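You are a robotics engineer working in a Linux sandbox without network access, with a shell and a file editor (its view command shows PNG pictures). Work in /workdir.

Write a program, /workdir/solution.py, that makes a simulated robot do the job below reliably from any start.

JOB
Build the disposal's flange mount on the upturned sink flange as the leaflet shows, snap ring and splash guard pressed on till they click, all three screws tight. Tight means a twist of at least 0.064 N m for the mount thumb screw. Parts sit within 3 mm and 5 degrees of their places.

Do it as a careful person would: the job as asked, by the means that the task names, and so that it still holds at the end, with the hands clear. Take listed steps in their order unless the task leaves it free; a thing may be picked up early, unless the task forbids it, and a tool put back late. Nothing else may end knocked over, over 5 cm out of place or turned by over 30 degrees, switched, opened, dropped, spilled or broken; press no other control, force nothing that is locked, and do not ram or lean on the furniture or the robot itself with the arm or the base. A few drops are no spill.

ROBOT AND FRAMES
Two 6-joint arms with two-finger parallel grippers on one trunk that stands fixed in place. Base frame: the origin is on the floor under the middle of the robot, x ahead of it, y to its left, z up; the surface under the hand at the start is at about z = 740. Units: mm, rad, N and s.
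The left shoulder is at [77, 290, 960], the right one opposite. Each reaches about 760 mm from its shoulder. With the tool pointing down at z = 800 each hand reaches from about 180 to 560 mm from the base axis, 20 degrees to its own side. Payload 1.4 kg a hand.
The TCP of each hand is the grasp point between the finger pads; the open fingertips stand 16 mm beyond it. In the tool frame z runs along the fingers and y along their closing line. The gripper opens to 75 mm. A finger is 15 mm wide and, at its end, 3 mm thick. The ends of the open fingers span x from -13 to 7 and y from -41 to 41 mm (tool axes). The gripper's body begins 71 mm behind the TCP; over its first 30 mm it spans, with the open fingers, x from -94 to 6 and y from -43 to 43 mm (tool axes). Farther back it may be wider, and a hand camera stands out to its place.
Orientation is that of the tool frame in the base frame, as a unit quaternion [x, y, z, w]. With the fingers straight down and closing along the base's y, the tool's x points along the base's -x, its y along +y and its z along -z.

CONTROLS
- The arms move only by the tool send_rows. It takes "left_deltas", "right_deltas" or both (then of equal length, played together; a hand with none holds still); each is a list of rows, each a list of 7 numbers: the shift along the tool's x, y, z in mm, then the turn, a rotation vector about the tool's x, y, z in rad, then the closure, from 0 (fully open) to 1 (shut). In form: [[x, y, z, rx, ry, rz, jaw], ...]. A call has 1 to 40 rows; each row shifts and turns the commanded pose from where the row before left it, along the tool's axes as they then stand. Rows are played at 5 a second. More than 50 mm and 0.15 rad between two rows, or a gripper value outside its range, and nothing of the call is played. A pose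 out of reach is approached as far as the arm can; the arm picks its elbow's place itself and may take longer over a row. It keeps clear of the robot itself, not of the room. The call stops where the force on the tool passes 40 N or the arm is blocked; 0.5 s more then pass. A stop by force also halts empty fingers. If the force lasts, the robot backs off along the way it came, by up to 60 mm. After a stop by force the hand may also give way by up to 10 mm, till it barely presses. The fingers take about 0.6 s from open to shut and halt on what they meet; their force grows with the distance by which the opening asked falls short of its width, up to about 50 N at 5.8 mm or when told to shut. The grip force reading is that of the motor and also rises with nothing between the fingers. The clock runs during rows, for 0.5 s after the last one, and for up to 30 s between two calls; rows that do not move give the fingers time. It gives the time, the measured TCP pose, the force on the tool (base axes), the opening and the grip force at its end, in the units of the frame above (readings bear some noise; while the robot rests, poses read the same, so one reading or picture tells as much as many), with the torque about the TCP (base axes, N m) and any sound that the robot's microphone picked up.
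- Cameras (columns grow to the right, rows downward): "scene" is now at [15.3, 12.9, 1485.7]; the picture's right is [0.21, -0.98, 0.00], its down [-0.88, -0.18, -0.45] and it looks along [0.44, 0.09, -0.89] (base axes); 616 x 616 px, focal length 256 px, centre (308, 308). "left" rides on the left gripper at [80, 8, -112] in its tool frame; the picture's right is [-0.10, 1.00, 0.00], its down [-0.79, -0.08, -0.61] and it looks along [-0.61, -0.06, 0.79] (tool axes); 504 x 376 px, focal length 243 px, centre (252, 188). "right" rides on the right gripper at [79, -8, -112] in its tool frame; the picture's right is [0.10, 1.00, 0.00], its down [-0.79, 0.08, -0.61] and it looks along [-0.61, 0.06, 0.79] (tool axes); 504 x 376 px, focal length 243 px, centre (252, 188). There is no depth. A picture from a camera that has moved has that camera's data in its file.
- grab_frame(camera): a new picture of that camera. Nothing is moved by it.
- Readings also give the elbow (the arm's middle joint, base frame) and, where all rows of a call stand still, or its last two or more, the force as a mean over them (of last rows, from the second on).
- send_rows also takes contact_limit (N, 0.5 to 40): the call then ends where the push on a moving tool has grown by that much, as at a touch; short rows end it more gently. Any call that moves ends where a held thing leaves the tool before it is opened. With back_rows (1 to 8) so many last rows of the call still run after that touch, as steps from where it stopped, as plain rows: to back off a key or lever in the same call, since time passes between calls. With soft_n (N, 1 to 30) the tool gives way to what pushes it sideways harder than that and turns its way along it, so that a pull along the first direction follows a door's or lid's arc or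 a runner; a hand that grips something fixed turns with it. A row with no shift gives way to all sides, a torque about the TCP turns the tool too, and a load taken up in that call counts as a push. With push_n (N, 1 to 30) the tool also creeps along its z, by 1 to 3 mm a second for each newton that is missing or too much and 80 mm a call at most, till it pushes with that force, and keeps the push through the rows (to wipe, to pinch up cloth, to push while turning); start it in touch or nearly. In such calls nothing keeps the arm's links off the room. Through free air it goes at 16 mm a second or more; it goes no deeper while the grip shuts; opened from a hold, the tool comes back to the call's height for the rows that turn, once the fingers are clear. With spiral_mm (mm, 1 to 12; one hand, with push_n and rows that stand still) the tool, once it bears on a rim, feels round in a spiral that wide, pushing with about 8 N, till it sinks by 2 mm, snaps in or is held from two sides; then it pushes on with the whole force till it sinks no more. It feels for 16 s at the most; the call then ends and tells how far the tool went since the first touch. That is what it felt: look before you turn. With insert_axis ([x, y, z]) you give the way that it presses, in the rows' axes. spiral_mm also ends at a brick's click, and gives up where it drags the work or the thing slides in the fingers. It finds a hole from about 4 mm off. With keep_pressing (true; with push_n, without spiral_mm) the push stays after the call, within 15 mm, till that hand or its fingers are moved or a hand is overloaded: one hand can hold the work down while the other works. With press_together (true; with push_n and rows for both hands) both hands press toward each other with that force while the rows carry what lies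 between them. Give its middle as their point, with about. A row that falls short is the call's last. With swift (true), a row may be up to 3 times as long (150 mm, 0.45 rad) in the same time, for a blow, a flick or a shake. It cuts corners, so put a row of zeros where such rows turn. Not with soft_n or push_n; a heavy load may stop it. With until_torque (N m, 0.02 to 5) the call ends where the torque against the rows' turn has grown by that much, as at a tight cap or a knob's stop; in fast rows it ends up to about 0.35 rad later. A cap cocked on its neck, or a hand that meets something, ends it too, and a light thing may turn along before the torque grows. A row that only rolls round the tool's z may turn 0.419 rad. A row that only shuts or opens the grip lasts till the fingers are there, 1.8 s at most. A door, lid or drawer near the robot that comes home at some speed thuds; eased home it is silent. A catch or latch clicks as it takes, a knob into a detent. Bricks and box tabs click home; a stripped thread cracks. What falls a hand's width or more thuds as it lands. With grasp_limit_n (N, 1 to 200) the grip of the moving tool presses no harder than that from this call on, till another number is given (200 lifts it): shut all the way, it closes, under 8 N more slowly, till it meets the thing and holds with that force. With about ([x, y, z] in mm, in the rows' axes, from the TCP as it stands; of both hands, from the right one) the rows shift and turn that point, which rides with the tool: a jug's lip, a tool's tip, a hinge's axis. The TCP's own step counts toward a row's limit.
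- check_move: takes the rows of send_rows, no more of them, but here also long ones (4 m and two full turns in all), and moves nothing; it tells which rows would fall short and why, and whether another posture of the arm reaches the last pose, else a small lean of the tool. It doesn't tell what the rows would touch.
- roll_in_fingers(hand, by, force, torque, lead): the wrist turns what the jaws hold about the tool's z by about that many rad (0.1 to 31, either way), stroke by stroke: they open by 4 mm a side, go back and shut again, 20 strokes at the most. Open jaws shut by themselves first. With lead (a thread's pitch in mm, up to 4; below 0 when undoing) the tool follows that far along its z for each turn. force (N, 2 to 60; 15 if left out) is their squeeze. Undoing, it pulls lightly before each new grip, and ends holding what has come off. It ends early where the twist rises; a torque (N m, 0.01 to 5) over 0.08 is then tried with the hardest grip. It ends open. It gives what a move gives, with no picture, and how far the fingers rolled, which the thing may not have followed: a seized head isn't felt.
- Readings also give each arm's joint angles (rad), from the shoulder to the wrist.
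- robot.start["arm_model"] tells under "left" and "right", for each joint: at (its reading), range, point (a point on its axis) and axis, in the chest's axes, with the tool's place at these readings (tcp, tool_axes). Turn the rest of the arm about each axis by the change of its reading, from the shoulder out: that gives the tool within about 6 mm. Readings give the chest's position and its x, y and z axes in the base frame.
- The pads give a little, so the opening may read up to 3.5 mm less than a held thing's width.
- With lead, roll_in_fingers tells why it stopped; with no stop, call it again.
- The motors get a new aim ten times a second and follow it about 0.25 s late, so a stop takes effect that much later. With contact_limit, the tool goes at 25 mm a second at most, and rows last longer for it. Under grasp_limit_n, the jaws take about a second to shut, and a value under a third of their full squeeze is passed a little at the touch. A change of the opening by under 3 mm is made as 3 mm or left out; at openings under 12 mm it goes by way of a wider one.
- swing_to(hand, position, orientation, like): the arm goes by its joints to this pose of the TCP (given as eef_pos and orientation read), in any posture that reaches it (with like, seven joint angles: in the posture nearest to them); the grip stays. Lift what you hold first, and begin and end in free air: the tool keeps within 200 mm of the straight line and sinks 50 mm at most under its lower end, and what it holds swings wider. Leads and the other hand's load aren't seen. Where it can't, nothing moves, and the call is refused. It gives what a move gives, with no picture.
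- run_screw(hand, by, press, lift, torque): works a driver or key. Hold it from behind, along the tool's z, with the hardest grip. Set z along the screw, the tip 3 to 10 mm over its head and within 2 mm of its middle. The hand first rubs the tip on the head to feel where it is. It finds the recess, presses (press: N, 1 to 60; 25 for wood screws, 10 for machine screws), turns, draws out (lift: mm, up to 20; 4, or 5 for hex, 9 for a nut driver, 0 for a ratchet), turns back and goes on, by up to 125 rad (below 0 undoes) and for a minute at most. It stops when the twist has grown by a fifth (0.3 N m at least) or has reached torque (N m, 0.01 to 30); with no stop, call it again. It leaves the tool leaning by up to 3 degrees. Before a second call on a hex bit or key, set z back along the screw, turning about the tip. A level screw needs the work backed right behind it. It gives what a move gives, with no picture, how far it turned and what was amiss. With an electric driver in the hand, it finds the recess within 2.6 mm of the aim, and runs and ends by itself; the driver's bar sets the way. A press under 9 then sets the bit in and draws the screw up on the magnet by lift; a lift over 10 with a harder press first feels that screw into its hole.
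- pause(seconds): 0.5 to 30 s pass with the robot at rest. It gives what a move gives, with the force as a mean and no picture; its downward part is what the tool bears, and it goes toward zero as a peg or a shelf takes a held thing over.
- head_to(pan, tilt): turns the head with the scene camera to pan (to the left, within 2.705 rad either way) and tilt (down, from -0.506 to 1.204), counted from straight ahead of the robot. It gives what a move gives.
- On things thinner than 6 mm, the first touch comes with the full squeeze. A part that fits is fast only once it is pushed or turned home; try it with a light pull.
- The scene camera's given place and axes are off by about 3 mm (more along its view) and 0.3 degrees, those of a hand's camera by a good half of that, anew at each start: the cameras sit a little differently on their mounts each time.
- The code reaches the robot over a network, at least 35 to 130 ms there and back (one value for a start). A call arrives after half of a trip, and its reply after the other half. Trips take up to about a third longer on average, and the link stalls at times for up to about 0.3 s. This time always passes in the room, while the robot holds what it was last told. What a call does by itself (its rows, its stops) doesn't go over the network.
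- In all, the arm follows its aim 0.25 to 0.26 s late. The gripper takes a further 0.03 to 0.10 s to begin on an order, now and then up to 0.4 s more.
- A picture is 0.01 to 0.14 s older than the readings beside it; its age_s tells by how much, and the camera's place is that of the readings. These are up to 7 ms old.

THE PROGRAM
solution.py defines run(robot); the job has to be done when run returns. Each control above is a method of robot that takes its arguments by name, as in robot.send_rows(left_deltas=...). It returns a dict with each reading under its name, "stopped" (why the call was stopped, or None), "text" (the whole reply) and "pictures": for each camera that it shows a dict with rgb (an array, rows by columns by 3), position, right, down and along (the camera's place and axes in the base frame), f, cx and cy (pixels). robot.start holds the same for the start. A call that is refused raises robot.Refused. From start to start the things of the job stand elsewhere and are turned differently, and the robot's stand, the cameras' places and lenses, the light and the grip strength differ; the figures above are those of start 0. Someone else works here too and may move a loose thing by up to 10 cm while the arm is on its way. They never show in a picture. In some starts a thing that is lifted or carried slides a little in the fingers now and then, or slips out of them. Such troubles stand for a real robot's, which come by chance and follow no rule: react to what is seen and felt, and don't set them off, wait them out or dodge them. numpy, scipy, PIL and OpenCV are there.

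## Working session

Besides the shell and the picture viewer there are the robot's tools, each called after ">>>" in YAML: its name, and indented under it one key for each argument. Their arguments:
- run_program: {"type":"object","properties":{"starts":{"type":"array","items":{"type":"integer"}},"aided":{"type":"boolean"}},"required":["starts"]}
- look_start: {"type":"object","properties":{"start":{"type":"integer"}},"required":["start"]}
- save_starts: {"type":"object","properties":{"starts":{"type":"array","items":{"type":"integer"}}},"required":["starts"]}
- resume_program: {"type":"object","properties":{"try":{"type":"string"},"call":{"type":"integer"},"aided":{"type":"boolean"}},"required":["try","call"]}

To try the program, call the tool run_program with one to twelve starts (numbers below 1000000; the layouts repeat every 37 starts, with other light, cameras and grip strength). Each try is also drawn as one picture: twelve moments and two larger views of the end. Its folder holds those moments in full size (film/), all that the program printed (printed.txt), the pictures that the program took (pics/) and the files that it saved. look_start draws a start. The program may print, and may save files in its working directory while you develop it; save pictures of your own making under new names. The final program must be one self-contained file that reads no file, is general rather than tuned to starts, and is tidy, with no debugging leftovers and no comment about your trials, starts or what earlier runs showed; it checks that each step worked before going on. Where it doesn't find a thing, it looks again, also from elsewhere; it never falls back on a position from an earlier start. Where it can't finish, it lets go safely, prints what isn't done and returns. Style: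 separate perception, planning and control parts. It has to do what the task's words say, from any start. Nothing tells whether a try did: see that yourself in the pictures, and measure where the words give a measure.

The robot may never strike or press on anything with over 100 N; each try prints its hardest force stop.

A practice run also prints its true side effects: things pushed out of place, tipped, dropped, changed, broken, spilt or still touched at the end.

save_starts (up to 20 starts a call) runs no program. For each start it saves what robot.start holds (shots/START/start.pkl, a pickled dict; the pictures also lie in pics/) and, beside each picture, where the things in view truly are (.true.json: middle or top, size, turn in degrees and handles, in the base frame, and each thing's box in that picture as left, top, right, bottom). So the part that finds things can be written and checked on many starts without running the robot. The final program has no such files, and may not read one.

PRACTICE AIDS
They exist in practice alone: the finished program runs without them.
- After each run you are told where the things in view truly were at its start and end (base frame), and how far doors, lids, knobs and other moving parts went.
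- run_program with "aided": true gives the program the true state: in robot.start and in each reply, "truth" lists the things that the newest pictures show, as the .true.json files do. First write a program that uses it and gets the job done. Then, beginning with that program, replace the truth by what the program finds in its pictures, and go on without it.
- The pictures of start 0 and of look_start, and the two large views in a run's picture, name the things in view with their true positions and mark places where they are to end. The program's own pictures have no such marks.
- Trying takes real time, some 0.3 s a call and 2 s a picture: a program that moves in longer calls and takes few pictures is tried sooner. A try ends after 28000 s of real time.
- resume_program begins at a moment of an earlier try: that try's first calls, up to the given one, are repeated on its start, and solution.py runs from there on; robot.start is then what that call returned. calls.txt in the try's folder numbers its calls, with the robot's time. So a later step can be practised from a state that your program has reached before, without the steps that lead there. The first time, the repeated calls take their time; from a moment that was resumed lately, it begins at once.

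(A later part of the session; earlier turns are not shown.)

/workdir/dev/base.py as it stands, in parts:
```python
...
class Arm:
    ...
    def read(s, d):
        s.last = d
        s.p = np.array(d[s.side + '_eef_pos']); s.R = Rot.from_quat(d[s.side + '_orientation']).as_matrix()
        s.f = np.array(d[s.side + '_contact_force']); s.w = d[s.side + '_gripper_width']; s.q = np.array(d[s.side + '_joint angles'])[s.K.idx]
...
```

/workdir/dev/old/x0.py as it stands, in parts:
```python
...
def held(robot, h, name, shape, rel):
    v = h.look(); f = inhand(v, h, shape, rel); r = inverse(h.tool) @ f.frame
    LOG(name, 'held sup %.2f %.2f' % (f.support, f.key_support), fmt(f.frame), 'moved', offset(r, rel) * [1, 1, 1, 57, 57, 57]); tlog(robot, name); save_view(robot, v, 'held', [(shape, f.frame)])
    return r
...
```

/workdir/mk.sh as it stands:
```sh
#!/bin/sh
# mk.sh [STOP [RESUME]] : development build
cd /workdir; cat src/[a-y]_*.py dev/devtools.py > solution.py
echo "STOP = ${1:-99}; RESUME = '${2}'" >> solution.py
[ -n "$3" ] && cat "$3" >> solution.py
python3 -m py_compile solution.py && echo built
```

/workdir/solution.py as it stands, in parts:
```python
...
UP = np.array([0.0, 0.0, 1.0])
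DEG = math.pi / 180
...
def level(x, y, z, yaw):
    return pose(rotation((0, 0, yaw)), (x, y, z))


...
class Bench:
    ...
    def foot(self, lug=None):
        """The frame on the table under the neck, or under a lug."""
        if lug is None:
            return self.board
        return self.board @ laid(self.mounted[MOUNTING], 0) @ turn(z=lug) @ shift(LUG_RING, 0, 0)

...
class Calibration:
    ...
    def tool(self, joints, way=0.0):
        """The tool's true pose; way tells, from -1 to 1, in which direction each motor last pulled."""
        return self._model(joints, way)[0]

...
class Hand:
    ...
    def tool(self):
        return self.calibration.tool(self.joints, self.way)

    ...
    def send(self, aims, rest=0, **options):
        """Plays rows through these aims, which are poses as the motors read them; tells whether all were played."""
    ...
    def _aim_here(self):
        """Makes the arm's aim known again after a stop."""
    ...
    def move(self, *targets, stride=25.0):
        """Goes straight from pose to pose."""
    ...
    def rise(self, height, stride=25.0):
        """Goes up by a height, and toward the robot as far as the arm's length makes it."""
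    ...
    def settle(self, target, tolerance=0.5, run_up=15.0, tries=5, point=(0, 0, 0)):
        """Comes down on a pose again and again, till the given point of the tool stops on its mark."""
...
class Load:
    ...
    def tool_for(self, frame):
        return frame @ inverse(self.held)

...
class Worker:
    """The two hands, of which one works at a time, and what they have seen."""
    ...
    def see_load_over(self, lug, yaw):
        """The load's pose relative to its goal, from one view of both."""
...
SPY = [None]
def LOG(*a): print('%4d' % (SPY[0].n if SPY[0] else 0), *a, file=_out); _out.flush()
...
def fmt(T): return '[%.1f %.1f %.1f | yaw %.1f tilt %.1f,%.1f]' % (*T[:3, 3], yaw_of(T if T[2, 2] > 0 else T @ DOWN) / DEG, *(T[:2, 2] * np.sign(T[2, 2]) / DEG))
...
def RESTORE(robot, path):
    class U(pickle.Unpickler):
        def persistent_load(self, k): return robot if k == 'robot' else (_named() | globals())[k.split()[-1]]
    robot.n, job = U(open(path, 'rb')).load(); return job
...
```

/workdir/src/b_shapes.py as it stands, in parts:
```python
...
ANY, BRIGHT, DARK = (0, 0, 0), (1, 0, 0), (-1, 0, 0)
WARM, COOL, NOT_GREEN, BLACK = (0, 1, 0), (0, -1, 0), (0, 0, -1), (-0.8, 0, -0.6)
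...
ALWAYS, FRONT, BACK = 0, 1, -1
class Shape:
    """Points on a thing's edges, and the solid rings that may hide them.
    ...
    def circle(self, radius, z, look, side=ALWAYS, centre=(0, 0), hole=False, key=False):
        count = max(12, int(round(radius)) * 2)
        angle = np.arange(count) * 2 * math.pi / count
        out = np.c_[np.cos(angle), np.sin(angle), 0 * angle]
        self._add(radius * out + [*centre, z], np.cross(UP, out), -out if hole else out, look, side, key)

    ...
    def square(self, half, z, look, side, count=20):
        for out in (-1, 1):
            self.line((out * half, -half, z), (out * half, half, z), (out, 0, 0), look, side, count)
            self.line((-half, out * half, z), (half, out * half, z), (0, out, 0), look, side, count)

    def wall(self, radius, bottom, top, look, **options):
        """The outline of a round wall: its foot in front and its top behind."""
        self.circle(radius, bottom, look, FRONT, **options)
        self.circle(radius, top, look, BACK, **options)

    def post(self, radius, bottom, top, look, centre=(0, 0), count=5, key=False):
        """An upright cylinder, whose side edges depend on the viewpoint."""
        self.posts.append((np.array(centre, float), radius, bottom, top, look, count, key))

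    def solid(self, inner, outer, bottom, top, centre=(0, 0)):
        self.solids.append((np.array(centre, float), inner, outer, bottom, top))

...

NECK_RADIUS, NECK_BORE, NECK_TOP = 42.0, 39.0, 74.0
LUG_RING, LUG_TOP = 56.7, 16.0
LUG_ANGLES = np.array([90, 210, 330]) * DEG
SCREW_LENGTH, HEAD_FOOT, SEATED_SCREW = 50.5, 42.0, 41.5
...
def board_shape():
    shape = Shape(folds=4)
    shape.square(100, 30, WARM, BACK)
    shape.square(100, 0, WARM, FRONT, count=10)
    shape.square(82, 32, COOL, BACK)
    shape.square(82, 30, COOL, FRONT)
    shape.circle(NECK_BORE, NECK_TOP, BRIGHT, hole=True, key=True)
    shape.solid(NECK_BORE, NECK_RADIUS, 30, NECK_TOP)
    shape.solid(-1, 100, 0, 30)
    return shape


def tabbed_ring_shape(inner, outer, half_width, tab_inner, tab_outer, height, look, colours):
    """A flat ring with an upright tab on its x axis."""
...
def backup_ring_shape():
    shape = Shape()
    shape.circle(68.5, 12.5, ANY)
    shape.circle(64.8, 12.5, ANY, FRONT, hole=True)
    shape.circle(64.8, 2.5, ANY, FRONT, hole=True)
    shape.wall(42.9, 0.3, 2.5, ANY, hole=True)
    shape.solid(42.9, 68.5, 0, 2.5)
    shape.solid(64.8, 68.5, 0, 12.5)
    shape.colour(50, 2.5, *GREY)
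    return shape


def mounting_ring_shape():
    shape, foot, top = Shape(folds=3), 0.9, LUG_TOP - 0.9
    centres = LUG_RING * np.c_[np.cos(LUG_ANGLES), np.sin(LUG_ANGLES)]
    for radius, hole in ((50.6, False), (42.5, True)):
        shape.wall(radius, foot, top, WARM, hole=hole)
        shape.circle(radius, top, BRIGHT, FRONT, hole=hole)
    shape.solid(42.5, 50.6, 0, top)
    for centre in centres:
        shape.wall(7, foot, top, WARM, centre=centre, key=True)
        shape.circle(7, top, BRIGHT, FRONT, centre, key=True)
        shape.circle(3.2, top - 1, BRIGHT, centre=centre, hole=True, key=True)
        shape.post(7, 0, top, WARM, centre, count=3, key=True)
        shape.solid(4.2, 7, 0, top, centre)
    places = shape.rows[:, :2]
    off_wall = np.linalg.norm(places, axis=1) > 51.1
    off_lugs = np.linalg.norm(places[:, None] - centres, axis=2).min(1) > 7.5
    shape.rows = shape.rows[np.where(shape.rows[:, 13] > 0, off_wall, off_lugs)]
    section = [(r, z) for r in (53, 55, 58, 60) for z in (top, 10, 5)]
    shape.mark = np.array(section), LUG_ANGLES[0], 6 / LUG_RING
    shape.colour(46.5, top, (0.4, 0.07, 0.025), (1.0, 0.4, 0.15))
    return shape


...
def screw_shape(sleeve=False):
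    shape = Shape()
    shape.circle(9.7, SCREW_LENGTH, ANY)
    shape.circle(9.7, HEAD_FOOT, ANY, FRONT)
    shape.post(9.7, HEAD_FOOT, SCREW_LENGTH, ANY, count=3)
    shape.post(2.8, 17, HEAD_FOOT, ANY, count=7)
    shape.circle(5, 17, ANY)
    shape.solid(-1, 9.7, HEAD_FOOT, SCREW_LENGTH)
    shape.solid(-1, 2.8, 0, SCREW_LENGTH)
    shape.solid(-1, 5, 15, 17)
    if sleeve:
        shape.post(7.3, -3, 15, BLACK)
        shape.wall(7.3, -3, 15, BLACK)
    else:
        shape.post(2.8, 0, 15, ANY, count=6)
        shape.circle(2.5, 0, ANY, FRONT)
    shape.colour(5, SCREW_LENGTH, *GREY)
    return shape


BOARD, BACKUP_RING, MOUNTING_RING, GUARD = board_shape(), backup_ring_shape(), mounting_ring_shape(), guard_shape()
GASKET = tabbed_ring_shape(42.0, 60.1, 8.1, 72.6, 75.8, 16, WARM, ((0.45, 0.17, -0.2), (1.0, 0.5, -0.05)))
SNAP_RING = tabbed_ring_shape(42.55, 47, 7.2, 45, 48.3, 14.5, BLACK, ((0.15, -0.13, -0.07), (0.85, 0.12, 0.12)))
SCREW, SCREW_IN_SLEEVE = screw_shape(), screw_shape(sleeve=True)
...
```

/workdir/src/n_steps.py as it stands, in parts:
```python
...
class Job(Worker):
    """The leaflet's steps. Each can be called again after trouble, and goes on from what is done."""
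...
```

```bash
cd /workdir; grep -h "stroke h" runs/040_start{0,5,24}/out.txt | cut -c1-150 | head -60; grep "misturn" runs/040_start{0,5,18,24}/out.txt | awk '{printf "%s ",$NF}'; echo;  awk '$1>=681' runs/040_start0/out.txt | grep -v "settle\|track\|held\|lugs" | cut -c1-180 | head -70
```

```text
 297    stroke h 46.6 axis [-0.07 -0.   16.06] open 18.8 18.8 turned 208 False drift [ 0.01  0.22 -0.58] end [-2.94  2.6  -0.99] f [ 1.6 -1.3  0.8]
 306    stroke h 45.9 axis [ 0.17  0.   16.63] open 18.5 18.5 turned 208 False drift [-0.35 -5.24 -0.58] end [-1.06 -1.29 -0.92] f [1.1 0.2 0.2]
 311    stroke h 44.9 axis [-0.98 -0.   16.29] open 18.5 18.5 turned 207 False drift [-0.41 -5.48 -0.58] end [-0.85  0.88 -0.87] f [ 0.3 -0.6  0. ]
 316    stroke h 44.2 axis [-1.89  0.   16.43] open 18.8 18.8 turned 207 False drift [-0.67 -5.91 -0.58] end [-1.68 -0.08 -0.67] f [0.4 0.  0.6]
 327    stroke h 43.8 axis [ 0.51  0.   16.27] open 18.5 18.5 turned 208 False drift [-0.89 -5.96 -0.58] end [-1.2  -1.33 -1.03] f [ 0.9 -0.1  0.4]
 332    stroke h 43.6 axis [-1.89  0.   15.91] open 18.8 18.5 turned 207 False drift [-0.87 -5.93 -0.58] end [-1.92 -0.36 -0.75] f [ 1.1 -0.1  0.2]
 341    stroke h 43.2 axis [-0.25 -0.   16.9 ] open 18.8 18.5 turned 208 False drift [-1.03 -5.88 -0.58] end [-2.31 -3.65 -0.95] f [ 2.8 -0.4 -0.5]
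 346    stroke h 42.9 axis [ 1.37  0.   15.08] open 18.8 18.8 turned 207 False drift [-0.77 -5.95 -0.58] end [-1.8  -0.84 -0.76] f [ 0.8 -0.7 -0.4]
 351    stroke h 42.2 axis [-1.66 -0.   16.12] open 18.8 18.8 turned 208 False drift [-0.84 -5.92 -0.58] end [-2.02 -1.3  -0.52] f [ 1.6 -0.1  0. ]
 362    stroke h 41.5 axis [ 0.2   0.   16.71] open 18.8 18.8 turned 208 False drift [-0.83 -5.97 -0.  ] end [-1.54 -2.68 -0.5 ] f [ 1.9 -1.5 -1.2]
 368    stroke h 41.5 axis [ 1.69  0.   16.28] open 19.0 18.5 turned 105 True drift [-0.67 -5.96 -0.  ] end [ 0.33  3.92 -0.4 ] f [0.6 0.2 0. ]
 374    stroke h 41.5 axis [-0.65 -0.   14.94] open 19.0 18.8 turned 6 True drift [-0.97 -5.96 -0.  ] end [ 2.15  3.4  -0.06] f [ 0.   0.2 -0.2]
 456    stroke h 46.9 axis [ 0.31 -0.   17.01] open 18.8 18.5 turned 208 False drift [ 5.58  1.99 -0.58] end [ 1.14 -0.55 -0.84] f [ 1.7 -1.   2. ]
 465    stroke h 46.3 axis [-0.69 -0.   15.29] open 18.5 18.5 turned 208 False drift [ 5.49  2.12 -0.58] end [ 1.66  0.37 -1.14] f [ 0.3 -0.6  0.5]
 470    stroke h 45.6 axis [-0.17 -0.   14.48] open 18.5 18.5 turned 208 False drift [ 5.45  2.3  -0.58] end [ 1.95 -0.46 -0.7 ] f [ 0.4 -2.6  0.9]
 475    stroke h 44.5 axis [ 0.55 -0.   17.07] open 18.5 18.5 turned 208 False drift [ 4.15  2.   -0.58] end [ 1.17 -0.72 -0.91] f [-0.1 -1.6  1.8]
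 480    stroke h 44.0 axis [-1.2  -0.   15.73] open 18.5 18.5 turned 208 False drift [ 1.24  0.62 -0.58] end [ 1.01 -0.12 -0.65] f [ 1.8 -1.2  1.4]
 489    stroke h 42.8 axis [-0.11 -0.   15.25] open 18.5 18.5 turned 208 False drift [-0.25 -0.13 -0.58] end [-0.88 -1.97 -0.79] f [ 1.8 -1.2  2. ]
 494    stroke h 42.7 axis [-1.94 -0.   15.38] open 18.5 18.5 turned 208 False drift [ 0.05  0.03 -0.58] end [ 0.29 -0.77 -0.62] f [ 1.8 -2.3  0.8]
 499    stroke h 42.3 axis [-1.74 -0.   16.39] open 18.8 18.5 turned 208 False drift [-0.82 -0.46 -0.58] end [-0.24 -0.77 -1.12] f [ 0.8 -0.1  0.3]
 504    stroke h 41.8 axis [-0.63 -0.   15.49] open 18.8 18.5 turned 208 False drift [-1.48 -0.82 -0.35] end [-1.06 -0.82 -0.67] f [ 0.6 -0.4  0. ]
 509    stroke h 41.5 axis [-1.69 -0.   16.4 ] open 18.8 18.8 turned 208 False drift [-2.1 -1.2 -0. ] end [-0.93 -1.17 -0.79] f [ 2.  -1.1  0.2]
 515    stroke h 41.5 axis [-1.81 -0.   15.97] open 18.8 18.8 turned 57 True drift [-2.17 -1.26 -0.  ] end [-0.41 -1.59 -0.65] f [-0.6  0.   0.8]
 521    stroke h 41.5 axis [ 0.98  0.   16.76] open 19.0 19.0 turned 5 True drift [-1.06 -0.55 -0.  ] end [-1.49 -1.23 -0.45] f [-1.   0.7  0.7]
 581    stroke h 45.8 axis [-0.53 -0.   17.17] open 18.8 18.8 turned 208 False drift [-1.05  0.64 -0.58] end [ 0.71  0.68 -1.22] f [ 2.2 -0.3  0.4]
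 590    stroke h 44.7 axis [ 0.07 -0.   16.04] open 18.8 18.8 turned 208 False drift [-1.32  0.8  -0.58] end [ 0.24 -0.87 -1.13] f [2.  0.1 1.1]
 595    stroke h 44.0 axis [ 1.42 -0.   15.12] open 18.5 18.5 turned 208 False drift [-2.6   1.55 -0.58] end [-0.76  0.44 -1.  ] f [ 1.9 -1.9  0.4]
 600    stroke h 43.2 axis [-0.33 -0.   16.17] open 18.5 18.5 turned 208 False drift [-0.41  0.24 -0.58] end [ 0.13 -1.29 -0.81] f [ 2.2 -1.   0.8]
 605    stroke h 43.0 axis [ 1.18 -0.   15.21] open 18.5 18.5 turned 208 False drift [-2.13  1.25 -0.58] end [ 0.45  0.89 -0.49] f [ 2.5 -0.4 -0.5]
 610    stroke h 42.8 axis [ 1.13 -0.   15.81] open 18.5 18.5 turned 208 False drift [-1.92  1.14 -0.58] end [ 0.29  0.1  -0.73] f [ 1.8 -0.8  1. ]
 615    stroke h 42.1 axis [ 0.03 -0.   15.82] open 18.5 18.5 turned 208 False drift [-0.79  0.48 -0.56] end [ 0.27 -0.95 -0.87] f [ 1.6 -0.4  0.6]
 620    stroke h 41.5 axis [-0.55  0.   15.98] open 18.8 18.5 turned 208 False drift [-1.14  0.69 -0.03] end [-1.19 -1.31 -1.3 ] f [ 1.2 -0.8  1.7]
 625    stroke h 41.5 axis [-0.96  0.   15.89] open 18.8 18.8 turned 208 False drift [-0.4   0.24 -0.  ] end [ 0.32 -0.28 -0.84] f [ 1.9 -1.1  0.5]
 630    stroke h 41.5 axis [ 1.73  0.   16.6 ] open 18.8 18.8 turned 208 False drift [-0.04  0.03 -0.  ] end [ 0.72  0.24 -0.87] f [ 1.2 -1.3  0.6]
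 636    stroke h 41.5 axis [-0.29 -0.   16.89] open 18.8 19.0 turned 87 True drift [-0.69  0.41 -0.  ] end [ 6.56 -3.21 -0.62] f [-0.3 -0.6  0.7]
 642    stroke h 41.5 axis [-1.52 -0.   15.59] open 19.0 18.5 turned 22 True drift [-4.65  3.34 -0.  ] end [ 6.96 -2.38 -0.26] f [0.1 0.7 0.6]
 381    stroke h 46.4 axis [ 0.77 -0.   17.09] open 18.8 18.8 turned 207 False drift [-2.39  0.95 -0.58] end [-2.62  0.87 -0.47] f [0.8 0.5 1. ]
 386    stroke h 45.1 axis [-1.6  -0.   15.59] open 18.8 18.6 turned 207 False drift [ 0.55 -0.25 -0.58] end [-0.54  0.72 -0.92] f [ 0.4  0.4 -0.4]
 391    stroke h 44.6 axis [-2.04 -0.   14.82] open 18.6 18.6 turned 207 False drift [ 3.9  -1.77 -0.58] end [ 0.22 -0.09 -0.81] f [ 2.5  1.8 -0.2]
 396    stroke h 43.9 axis [-1.47  0.   16.04] open 18.6 18.6 turned 207 False drift [ 5.36 -2.53 -0.58] end [ 1.42 -0.87 -0.91] f [0.9 0.8 0.5]
 401    stroke h 43.5 axis [-0.38 -0.   15.28] open 18.6 18.6 turned 207 False drift [ 5.36 -2.56 -0.58] end [ 0.7  -0.35 -0.97] f [0.3 1.1 0.7]
 410    stroke h 42.7 axis [ 0.5   0.   15.31] open 18.6 18.6 turned 207 False drift [ 5.38 -2.65 -0.58] end [ 0.87 -0.29 -0.61] f [-1.   0.5  0.9]
 415    stroke h 42.4 axis [-0.85  0.   15.9 ] open 18.6 18.6 turned 207 False drift [ 5.29 -2.67 -0.58] end [ 1.07 -0.82 -0.73] f [0.7 1.1 0.9]
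 422    stroke h 42.0 axis [-0.31 -0.   16.22] open 18.6 18.6 turned 207 False drift [ 5.41 -2.71 -0.46] end [ 0.7  -0.24 -0.79] f [-0.4  0.5  0.5]
 427    stroke h 41.5 axis [-1.31  0.   15.66] open 18.8 18.6 turned 207 False drift [ 5.33 -2.79 -0.  ] end [ 1.74 -2.05 -0.82] f [-0.4  1.   0.8]
 434    stroke h 41.5 axis [ 0.29  0.   15.22] open 18.8 18.8 turned 207 False drift [ 5.26 -2.84 -0.  ] end [ 1.63 -1.09 -1.12] f [1.1 0.8 0.5]
 442    stroke h 41.5 axis [-0.63 -0.   14.55] open 18.8 18.8 turned 92 True drift [ 5.26 -2.93 -0.  ] end [-1.29  1.52 -0.47] f [ 0.6  0.3 -1. ]
 448    stroke h 41.5 axis [ 2.18 -0.   16.02] open 18.8 18.8 turned 6 True drift [ 5.28 -3.01 -0.  ] end [-3.74  4.83 -0.16] f [ 0.4 -1.   0.1]
 504    stroke h 47.1 axis [-0.51  0.   16.96] open 18.3 18.3 turned 207 False drift [-5.47 -2.61 -0.58] end [-2.7  -1.7  -0.98] f [ 2.  -0.3  1.2]
 513    stroke h 46.5 axis [ 0.04 -0.   15.16] open 18.6 18.6 turned 208 False drift [-5.35 -2.67 -0.58] end [-1.22  0.44 -0.86] f [2.1 0.7 1.7]
 518    stroke h 45.7 axis [-0.55 -0.   16.02] open 18.6 18.6 turned 207 False drift [-5.36 -2.79 -0.58] end [ 0.1   0.27 -0.97] f [ 2.2 -1.   1.2]
 529    stroke h 45.4 axis [ 0.23 -0.   16.68] open 18.6 18.6 turned 208 False drift [-5.43 -2.67 -0.58] end [-0.42 -0.32 -0.84] f [ 2.  -0.9  0.7]
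 534    stroke h 45.1 axis [-0.69 -0.   15.34] open 18.6 18.6 turned 207 False drift [-5.43 -2.66 -0.58] end [ 0.26  0.78 -1.16] f [ 2.2 -1.3  0. ]
 539    stroke h 44.3 axis [-1.55 -0.   16.85] open 18.8 18.6 turned 207 False drift [-5.55 -2.44 -0.58] end [-0.08  0.16 -0.82] f [ 1.7 -0.6  0.1]
 544    stroke h 43.7 axis [-1.14 -0.   15.47] open 18.8 18.8 turned 208 False drift [-5.54 -2.42 -0.58] end [-0.46  0.76 -1.23] f [1.  0.8 0.3]
 549    stroke h 43.0 axis [-0.94 -0.   17.33] open 18.8 18.8 turned 208 False drift [-5.63 -2.23 -0.58] end [ 0.06  0.33 -0.79] f [1.6 0.  1.4]
 554    stroke h 42.4 axis [ 0.07 -0.   16.48] open 18.8 18.8 turned 208 False drift [-5.62 -2.21 -0.58] end [-0.04  0.53 -0.93] f [ 2.6 -0.4 -0.3]
 559    stroke h 42.1 axis [ 0.29 -0.   15.47] open 18.8 18.8 turned 207 False drift [-5.6  -2.22 -0.58] end [ 0.33  0.93 -0.42] f [ 2.7 -1.1  0.2]
 565    stroke h 41.5 axis [-1.65 -0.   16.42] open 18.8 18.8 turned 108 True drift [-5.62 -2.09 -0.  ] end [ 8.51  2.92 -0.45] f [0.1 0.6 0.5]
 571    stroke h 41.5 axis [-1.98  0.   14.29] open 18.8 18.3 turned 24 True drift [-5.73 -1.07 -0.  ] end [11.02  4.01 -0.05] f [-1.2 -0.8 -0.9]
-13.7 -7.5 -2.7 -0.2 -32.9 -28.1 -25.3 -21.6 -18.1 -15.4 -11.7 -6.8 -10.0 -4.1 -1.0 -28.2 -23.2 -17.9 -10.7 -5.0 0.0 
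 681       board sup 0.82 merit 0.73 [375.4 86.4 739.5 | yaw 88.0 tilt -0.0,-0.0] TRUE (357 88 740 y88 t0)
 681    misturn -0.2
 681 CHECKPOINT put on the splash guard t=1204
 681    pull [0. 0. 0.]
 686       found splash guard sup 0.92 merit 0.92 [426.8 -279.5 742.2 | yaw -0.0 tilt 0.2,0.1] TRUE (405 -276 744 y-93 t0)
 686       profile 43 peak 0.44 rival 0.07
 686    plan right 0.1 [35.6 -0.4 29.7 | yaw 90.0 tilt -0.0,-9.9] turned False
 691       refit splash guard sup 0.81 first 0.81 share 0.96 [425.9 -279.4 742.0 | yaw -2.0 tilt 0.1,0.4] TRUE (405 -276 744 y-93 t0)
 693       refit splash guard sup 0.80 first 0.80 share 0.88 [425.6 -278.4 742.6 | yaw -2.0 tilt 0.1,0.5] TRUE (405 -276 744 y-93 t0)
 700       refit splash guard sup 0.77 first 0.77 share 0.84 [424.1 -278.6 742.5 | yaw -2.0 tilt -0.0,0.5] TRUE (403 -276 744 y-93 t0)
 700    before grip miss [-0.22 -1.34 -0.25]
 701    gripped 4.2
 704    goal 180.0 0.012711703119746787
 708       board sup 0.92 merit 0.69 [375.5 86.1 740.2 | yaw 88.1 tilt 0.2,-0.1] TRUE (357 88 740 y88 t0)
 717    over [1.1 0.8 76.7 | yaw -0.2 tilt -0.3,0.3] f [ 0.  -1.3 -0.2]
 726    over [-1.0 0.1 80.1 | yaw 0.1 tilt 0.0,-0.1] f [-0.1  0.3 -0.1]
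 729    over [0.3 0.2 78.8 | yaw -0.1 tilt -0.1,-0.2] f [ 0.2 -1.2  0.3]
 731    over [-0.5 -1.6 71.6 | yaw 0.2 tilt 0.5,0.2] f [ 1.1 -1.1  2.4]
 737    over [0.1 0.9 76.9 | yaw -0.2 tilt -0.4,-0.1] f [0.3 0.5 0.6]
 739    over [-1.4 -1.9 72.1 | yaw 0.5 tilt 1.7,0.3] f [1.2 0.9 3.6]
 745    over [0.2 0.3 78.0 | yaw 0.1 tilt -1.2,0.6] f [ 0.3 -0.3 -0.4]
 747    over [-0.1 -1.3 71.1 | yaw 0.1 tilt 0.3,-0.2] f [2.4 0.9 1.1]
 757    over [-0.8 1.0 75.8 | yaw -0.5 tilt -0.7,0.1] f [ 0.9 -0.2  0.3]
 760    over [0.4 -0.3 79.2 | yaw -0.2 tilt -0.3,-0.1] f [ 0.1  0.5 -0.3]
 762    over [-0.4 -3.0 72.9 | yaw 0.5 tilt 0.4,0.4] f [1.5 1.5 3.5]
 772    over [-1.5 1.6 78.3 | yaw -0.1 tilt -0.4,-0.2] f [0.1 0.1 0.9]
 775    over [-0.2 -0.4 77.6 | yaw 0.3 tilt -0.1,0.0] f [ 0.4 -0.2  0.2]
 777    over [-0.3 -0.7 68.3 | yaw -0.1 tilt 0.1,-0.4] f [ 0.8  0.3 -0.5]
 781       board sup 0.93 merit 0.66 [377.7 84.6 740.6 | yaw 87.7 tilt 0.4,-0.0] TRUE (357 88 740 y88 t0)
 781       mounted splash guard sup 0.79 share 0.81 [-0.3 -0.0 66.0 | yaw -180.0 tilt -0.3,0.3] TRUE (0 0 68 y83 t0)
 781 CHECKPOINT press the splash guard home t=1323
 787       board sup 0.94 merit 0.66 [375.0 86.2 740.2 | yaw 88.2 tilt 0.0,-0.0] TRUE (357 88 740 y88 t0)
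 794    tips [ 1.27  1.95 87.82]
 795       press 6 [0.8 1.  4.7] lead 12
 796       press 8 [-0.1  0.3  7.6] lead 16
 797       press 10 [-0.7  0.1 11. ] lead 21
 798       press 12 [ 0.6 -0.6 11.1] lead 25
 799       press 14 [-0.5 -0.1 13.5] lead 29
 800       press 16 [-1.  -0.2 15.9] lead 34
 801       press 18 [ 0.4  0.7 18.1] lead 38
 802       press 20 [ 0.5  0.3 18.9] lead 42
 803       press 22 [ 0.4  0.3 19.5] lead 47
 804    [t=1350 send_rows {}] ['heard: snap']
 804       press 24 [-0.4  1.8 21.9] lead 50
 807       board sup 0.93 merit 0.67 [375.4 86.4 740.2 | yaw 88.0 tilt 0.0,-0.1] TRUE (357 88 740 y88 t0)
 807       mounted splash guard sup 0.74 share 0.86 [0.1 0.0 64.6 | yaw -180.0 tilt 0.2,0.5] TRUE (0 0 66 y83 t0)
 809 END t=1357
```

```bash
cd /workdir; cp -r src dev/old/src_040; python3 - <<'E'
p='src/b_shapes.py'; s=open(p).read()
def rep(a,b):
    global s
    assert a in s,a
    s=s.replace(a,b)
rep("""    shape.square(100, 0, WARM, FRONT, count=10)
    shape.square(82, 32, COOL, BACK)
    shape.square(82, 30, COOL, FRONT)
    shape.circle(NECK_BORE, NECK_TOP, BRIGHT, hole=True, key=True)
    shape.solid(NECK_BORE, NECK_RADIUS, 30, NECK_TOP)
    shape.solid(-1, 100, 0, 30)
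""","""    shape.square(99.9, -0.4, WARM, FRONT, count=10)
    shape.square(82.1, 32.4, COOL, BACK)
    shape.square(81.85, 31.2, COOL, FRONT)
    shape.circle(NECK_BORE, NECK_TOP - 0.8, BRIGHT, hole=True, key=True)
    shape.solid(NECK_BORE, NECK_RADIUS, 30, NECK_TOP - 0.8)
    shape.solid(-1, 100, 0, 30)
""")
rep("NECK_RADIUS, NECK_BORE, NECK_TOP = 42.0, 39.0, 74.0","NECK_RADIUS, NECK_BORE, NECK_TOP = 42.0, 38.75, 74.0")
rep("""    shape.circle(68.5, 12.5, ANY)
    shape.circle(64.8, 12.5, ANY, FRONT, hole=True)
    shape.circle(64.8, 2.5, ANY, FRONT, hole=True)
    shape.wall(42.9, 0.3, 2.5, ANY, hole=True)
    shape.solid(42.9, 68.5, 0, 2.5)
    shape.solid(64.8, 68.5, 0, 12.5)
""","""    shape.circle(68.4, 12.3, ANY)
    shape.circle(64.8, 12.3, ANY, FRONT, hole=True)
    shape.circle(64.8, 2.5, ANY, FRONT, hole=True)
    shape.wall(43.15, 1.1, 2.4, ANY, hole=True)
    shape.solid(43.15, 68.4, 0, 2.4)
    shape.solid(64.8, 68.4, 0, 12.3)
""")
rep("""    shape, foot, top = Shape(folds=3), 0.9, LUG_TOP - 0.9
    centres = LUG_RING * np.c_[np.cos(LUG_ANGLES), np.sin(LUG_ANGLES)]
    for radius, hole in ((50.6, False), (42.5, True)):
        shape.wall(radius, foot, top, WARM, hole=hole)
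        shape.circle(radius, top, BRIGHT, FRONT, hole=hole)
    shape.solid(42.5, 50.6, 0, top)
    for centre in centres:
        shape.wall(7, foot, top, WARM, centre=centre, key=True)
        shape.circle(7, top, BRIGHT, FRONT, centre, key=True)
        shape.circle(3.2, top - 1, BRIGHT, centre=centre, hole=True, key=True)
        shape.post(7, 0, top, WARM, centre, count=3, key=True)
        shape.solid(4.2, 7, 0, top, centre)
""","""    shape, top = Shape(folds=3), LUG_TOP - 0.7
    centres = LUG_RING * np.c_[np.cos(LUG_ANGLES), np.sin(LUG_ANGLES)]
    shape.wall(50.3, 0.3, top, WARM)
    shape.circle(50.4, top + 0.2, BRIGHT, FRONT)
    shape.wall(42.6, 1, top, WARM, hole=True)
    shape.circle(42.5, top - 0.8, BRIGHT, FRONT, hole=True)
    shape.solid(42.6, 50.3, 0, top)
    for centre in centres:
        shape.wall(6.8, 0.5, top, WARM, centre=centre, key=True)
        shape.circle(6.85, top, BRIGHT, FRONT, centre, key=True)
        shape.wall(3.35, top - 1.1, top - 0.1, BRIGHT, centre=centre, hole=True, key=True)
        shape.post(6.7, 0, top, WARM, centre, count=3, key=True)
        shape.solid(4.2, 6.8, 0, top, centre)
""")
rep("tabbed_ring_shape(42.0, 60.1,","tabbed_ring_shape(42.4, 60.0,")
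rep("tabbed_ring_shape(42.55, 47, 7.2,","tabbed_ring_shape(42.55, 46.8, 7.2,")
rep("""    shape.circle(9.7, SCREW_LENGTH, ANY)
    shape.circle(9.7, HEAD_FOOT, ANY, FRONT)
    shape.post(9.7, HEAD_FOOT, SCREW_LENGTH, ANY, count=3)
    shape.post(2.8, 17, HEAD_FOOT, ANY, count=7)
""","""    shape.circle(9.55, SCREW_LENGTH + 0.1, ANY)
    shape.circle(9.6, HEAD_FOOT - 0.4, ANY, FRONT)
    shape.post(9.7, HEAD_FOOT, SCREW_LENGTH, ANY, count=3)
    shape.post(2.85, 17, HEAD_FOOT, ANY, count=7)
""")
rep("""        shape.post(2.8, 0, 15, ANY, count=6)
        shape.circle(2.5, 0, ANY, FRONT)
""","""        shape.post(2.9, 0, 15, ANY, count=6)
        shape.circle(2.7, 0, ANY, FRONT)
""")
open(p,'w').write(s)
E
cat > dev/x_spiral.py <<'E'
def lower_test(self, lug, yaw):
    load, hand, part = self.load, self.load.hand, self.load.part
    def at(height, dx=0, dy=0): return load.tool_for(self.bench.foot(lug) @ level(dx, dy, height, yaw))
    for mode in ('spiral', 'wiggle'):
        for k in range(6):
            dx, dy = 2.6 * math.cos(k * 60 * DEG), 2.6 * math.sin(k * 60 * DEG)
            hand.settle(at(part.entry + 4.5, dx, dy), 0.6, tries=2, point=load.held[:3, 3]); self.see_load_over(lug, yaw)
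            if mode == 'spiral':
                ok = hand.send([], 2, push_n=5, spiral_mm=4, insert_axis=(hand.tool[:3, :3].T @ -UP).tolist())
                if ok: hand._aim_here()
            else:
                hand.move(at(part.entry - 5, dx, dy), stride=3); self.see_load_over(lug, yaw)
                hand.move(*[at(part.entry - 5, dx + r * math.cos(a), dy + r * math.sin(a)) for r, a in zip(np.linspace(1, 6, 20), np.arange(20) * 0.9)], at(part.entry - 5, dx, dy))
            p = self.see_load_over(lug, yaw); LOG('RESULT', mode, k, fmt(p), 't', SPY[0].clock)
            hand.rise(part.entry + 8 - p[2, 3], stride=4); self.see_load_over(lug, yaw)
    raise SystemExit
Worker.lower = lower_test
E
./mk.sh 99 /workdir/runs/040_start18/ck0283.pkl dev/x_spiral.py; sed -i 's/raise SystemExit/self.put_back(); self.attempt = None; raise KeyError/' solution.py
```

```text
built
```

>>> resume_program:
  try: "040_start18"
  call: 283
  aided: true

```text
start 18: the program crashed; ended at 392 s after 0 calls; force stops 0; side effects: none; picture: runs/041_start18/film.png
truly, at the start (base frame, mm): upturned sink flange middle [361.0, 96.0, 777.0], turned -100.0 degrees; fiber gasket middle [265.0, 358.0, 760.0], turned -164.0 degrees; backup ring middle [476.0, 364.0, 750.0], turned -73.0 degrees; mounting ring middle [475.0, -171.0, 752.0], turned -93.0 degrees; snap ring middle [319.0, -107.0, 759.0], turned 15.0 degrees; mount thumb screw middle [255.0, -275.0, 773.0], turned -93.0 degrees; mount thumb screw middle [305.0, -278.0, 773.0], turned -93.0 degrees; mount thumb screw middle [355.0, -280.0, 773.0], turned -93.0 degrees; splash guard middle [420.0, -282.0, 754.0], turned -93.0 degrees; mounting ring tray middle [384.0, -207.0, 751.0], turned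 -93.0 degrees; backup ring tray middle [394.0, 359.0, 746.0], turned -90.0 degrees
truly, at the end (base frame, mm): upturned sink flange middle [361.0, 96.0, 777.0], turned -100.0 degrees; fiber gasket middle [360.0, 87.0, 782.0], turned -99.0 degrees; backup ring middle [361.0, 95.0, 783.0], turned -107.0 degrees; mounting ring middle [367.0, 95.0, 788.0], turned -99.0 degrees; snap ring middle [361.0, 95.0, 804.0], turned -101.0 degrees; mount thumb screw middle [255.0, -275.0, 773.0], turned -93.0 degrees; mount thumb screw middle [305.0, -278.0, 773.0], turned -93.0 degrees; mount thumb screw middle [355.0, -280.0, 773.0], turned -93.0 degrees; splash guard middle [420.0, -282.0, 754.0], turned -93.0 degrees; backup ring tray middle [394.0, 359.0, 746.0], turned -90.0 degrees; mounting ring tray middle [384.0, -207.0, 751.0], turned -93.0 degrees; flange mount leaflet middle [705.0, -146.0, 873.0], turned -85.0 degrees; blue work t-shirt middle [777.0, 198.0, 780.0], its own corners (two of the hem, then the upper outer ends) [[660.0, 208.0, 742.0], [788.0, 217.0, 742.0], [676.0, 94.0, 742.0], [704.0, 269.0, 741.0]], the middle of its top edge [911.0, 174.0, 745.0], 13% lying open
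Traceback (most recent call last):
  File "solution.py", line 2007, in run
    job = Job(robot)
  File "solution.py", line 1680, in __init__
    super().__init__(robot)
    ~~~~~~~~~~~~~~~~^^^^^^^
  File "solution.py", line 1424, in __init__
    self.hands = Hand(robot, "left"), Hand(robot, "right")
                                      ~~~~^^^^^^^^^^^^^^^^
  File "solution.py", line 1220, in __init__
    picture = robot.start["pictures"][side]
              ~~~~~~~~~~~~~~~~~~~~~~~^^^^^^
KeyError: 'right'
```

```bash
cd /workdir; python3 - <<'E'
p='src/n_steps.py'; s=open(p).read()
s=s.replace("""    job = Job(robot)
    job = RESTORE(robot, RESUME) if RESUME else job  # dev
""","""    if RESUME: globals()['Job_'] = Job; job = RESTORE(robot, RESUME)  # dev
    else:  # dev
        job = Job(robot)  # dev
    # final: job = Job(robot)
""".replace("globals()['Job_'] = Job; ",""))
open(p,'w').write(s)
E
./mk.sh 99 /workdir/runs/040_start18/ck0283.pkl dev/x_spiral.py; sed -i 's/raise SystemExit/self.put_back(); raise KeyError/' solution.py
```

```text
built
```

>>> resume_program:
  try: "040_start18"
  call: 283
  aided: true

```text
start 18: the program crashed; ended at 700 s after 165 calls; force stops 0; side effects: none; picture: runs/042_start18/film.png
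truly, at the start (base frame, mm): upturned sink flange middle [361.0, 96.0, 777.0], turned -100.0 degrees; fiber gasket middle [265.0, 358.0, 760.0], turned -164.0 degrees; backup ring middle [476.0, 364.0, 750.0], turned -73.0 degrees; mounting ring middle [475.0, -171.0, 752.0], turned -93.0 degrees; snap ring middle [319.0, -107.0, 759.0], turned 15.0 degrees; mount thumb screw middle [255.0, -275.0, 773.0], turned -93.0 degrees; mount thumb screw middle [305.0, -278.0, 773.0], turned -93.0 degrees; mount thumb screw middle [355.0, -280.0, 773.0], turned -93.0 degrees; splash guard middle [420.0, -282.0, 754.0], turned -93.0 degrees; mounting ring tray middle [384.0, -207.0, 751.0], turned -93.0 degrees; backup ring tray middle [394.0, 359.0, 746.0], turned -90.0 degrees
truly, at the end (base frame, mm): upturned sink flange middle [361.0, 96.0, 777.0], turned -100.0 degrees; backup ring middle [361.0, 96.0, 783.0], turned -107.0 degrees; mounting ring middle [318.0, -298.0, 767.0], turned -167.0 degrees; snap ring middle [321.0, -296.0, 783.0], turned -173.0 degrees; mount thumb screw middle [261.0, -281.0, 795.0], turned -107.0 degrees; mount thumb screw middle [305.0, -278.0, 773.0], turned -93.0 degrees; mount thumb screw middle [353.0, -281.0, 773.0], turned -78.0 degrees; splash guard middle [419.0, -282.0, 754.0], turned -93.0 degrees; mounting ring tray middle [383.0, -207.0, 751.0], turned -93.0 degrees; backup ring tray middle [394.0, 359.0, 746.0], turned -90.0 degrees
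Traceback (most recent call last):
  File "solution.py", line 2016, in run
    job.attempt(step)
    ~~~~~~~~~~~^^^^^^
  File "solution.py", line 1987, in attempt
    return step()
  File "solution.py", line 1978, in <lambda>
    steps += [(f"put in screw {rank + 1}", lambda rank=rank: self.mount_screw(rank)),
                                                             ~~~~~~~~~~~~~~~~^^^^^^
  File "solution.py", line 1969, in mount_screw
    self.put_on(THUMB_SCREW, self.lugs[rank])
    ~~~~~~~~~~~^^^^^^^^^^^^^^^^^^^^^^^^^^^^^^
  File "solution.py", line 1793, in put_on
    self.lower(lug, yaw)
    ~~~~~~~~~~^^^^^^^^^^
  File "solution.py", line 2093, in lower_test
    self.put_back(); raise KeyError
                     ^^^^^^^^^^^^^^
KeyError
```

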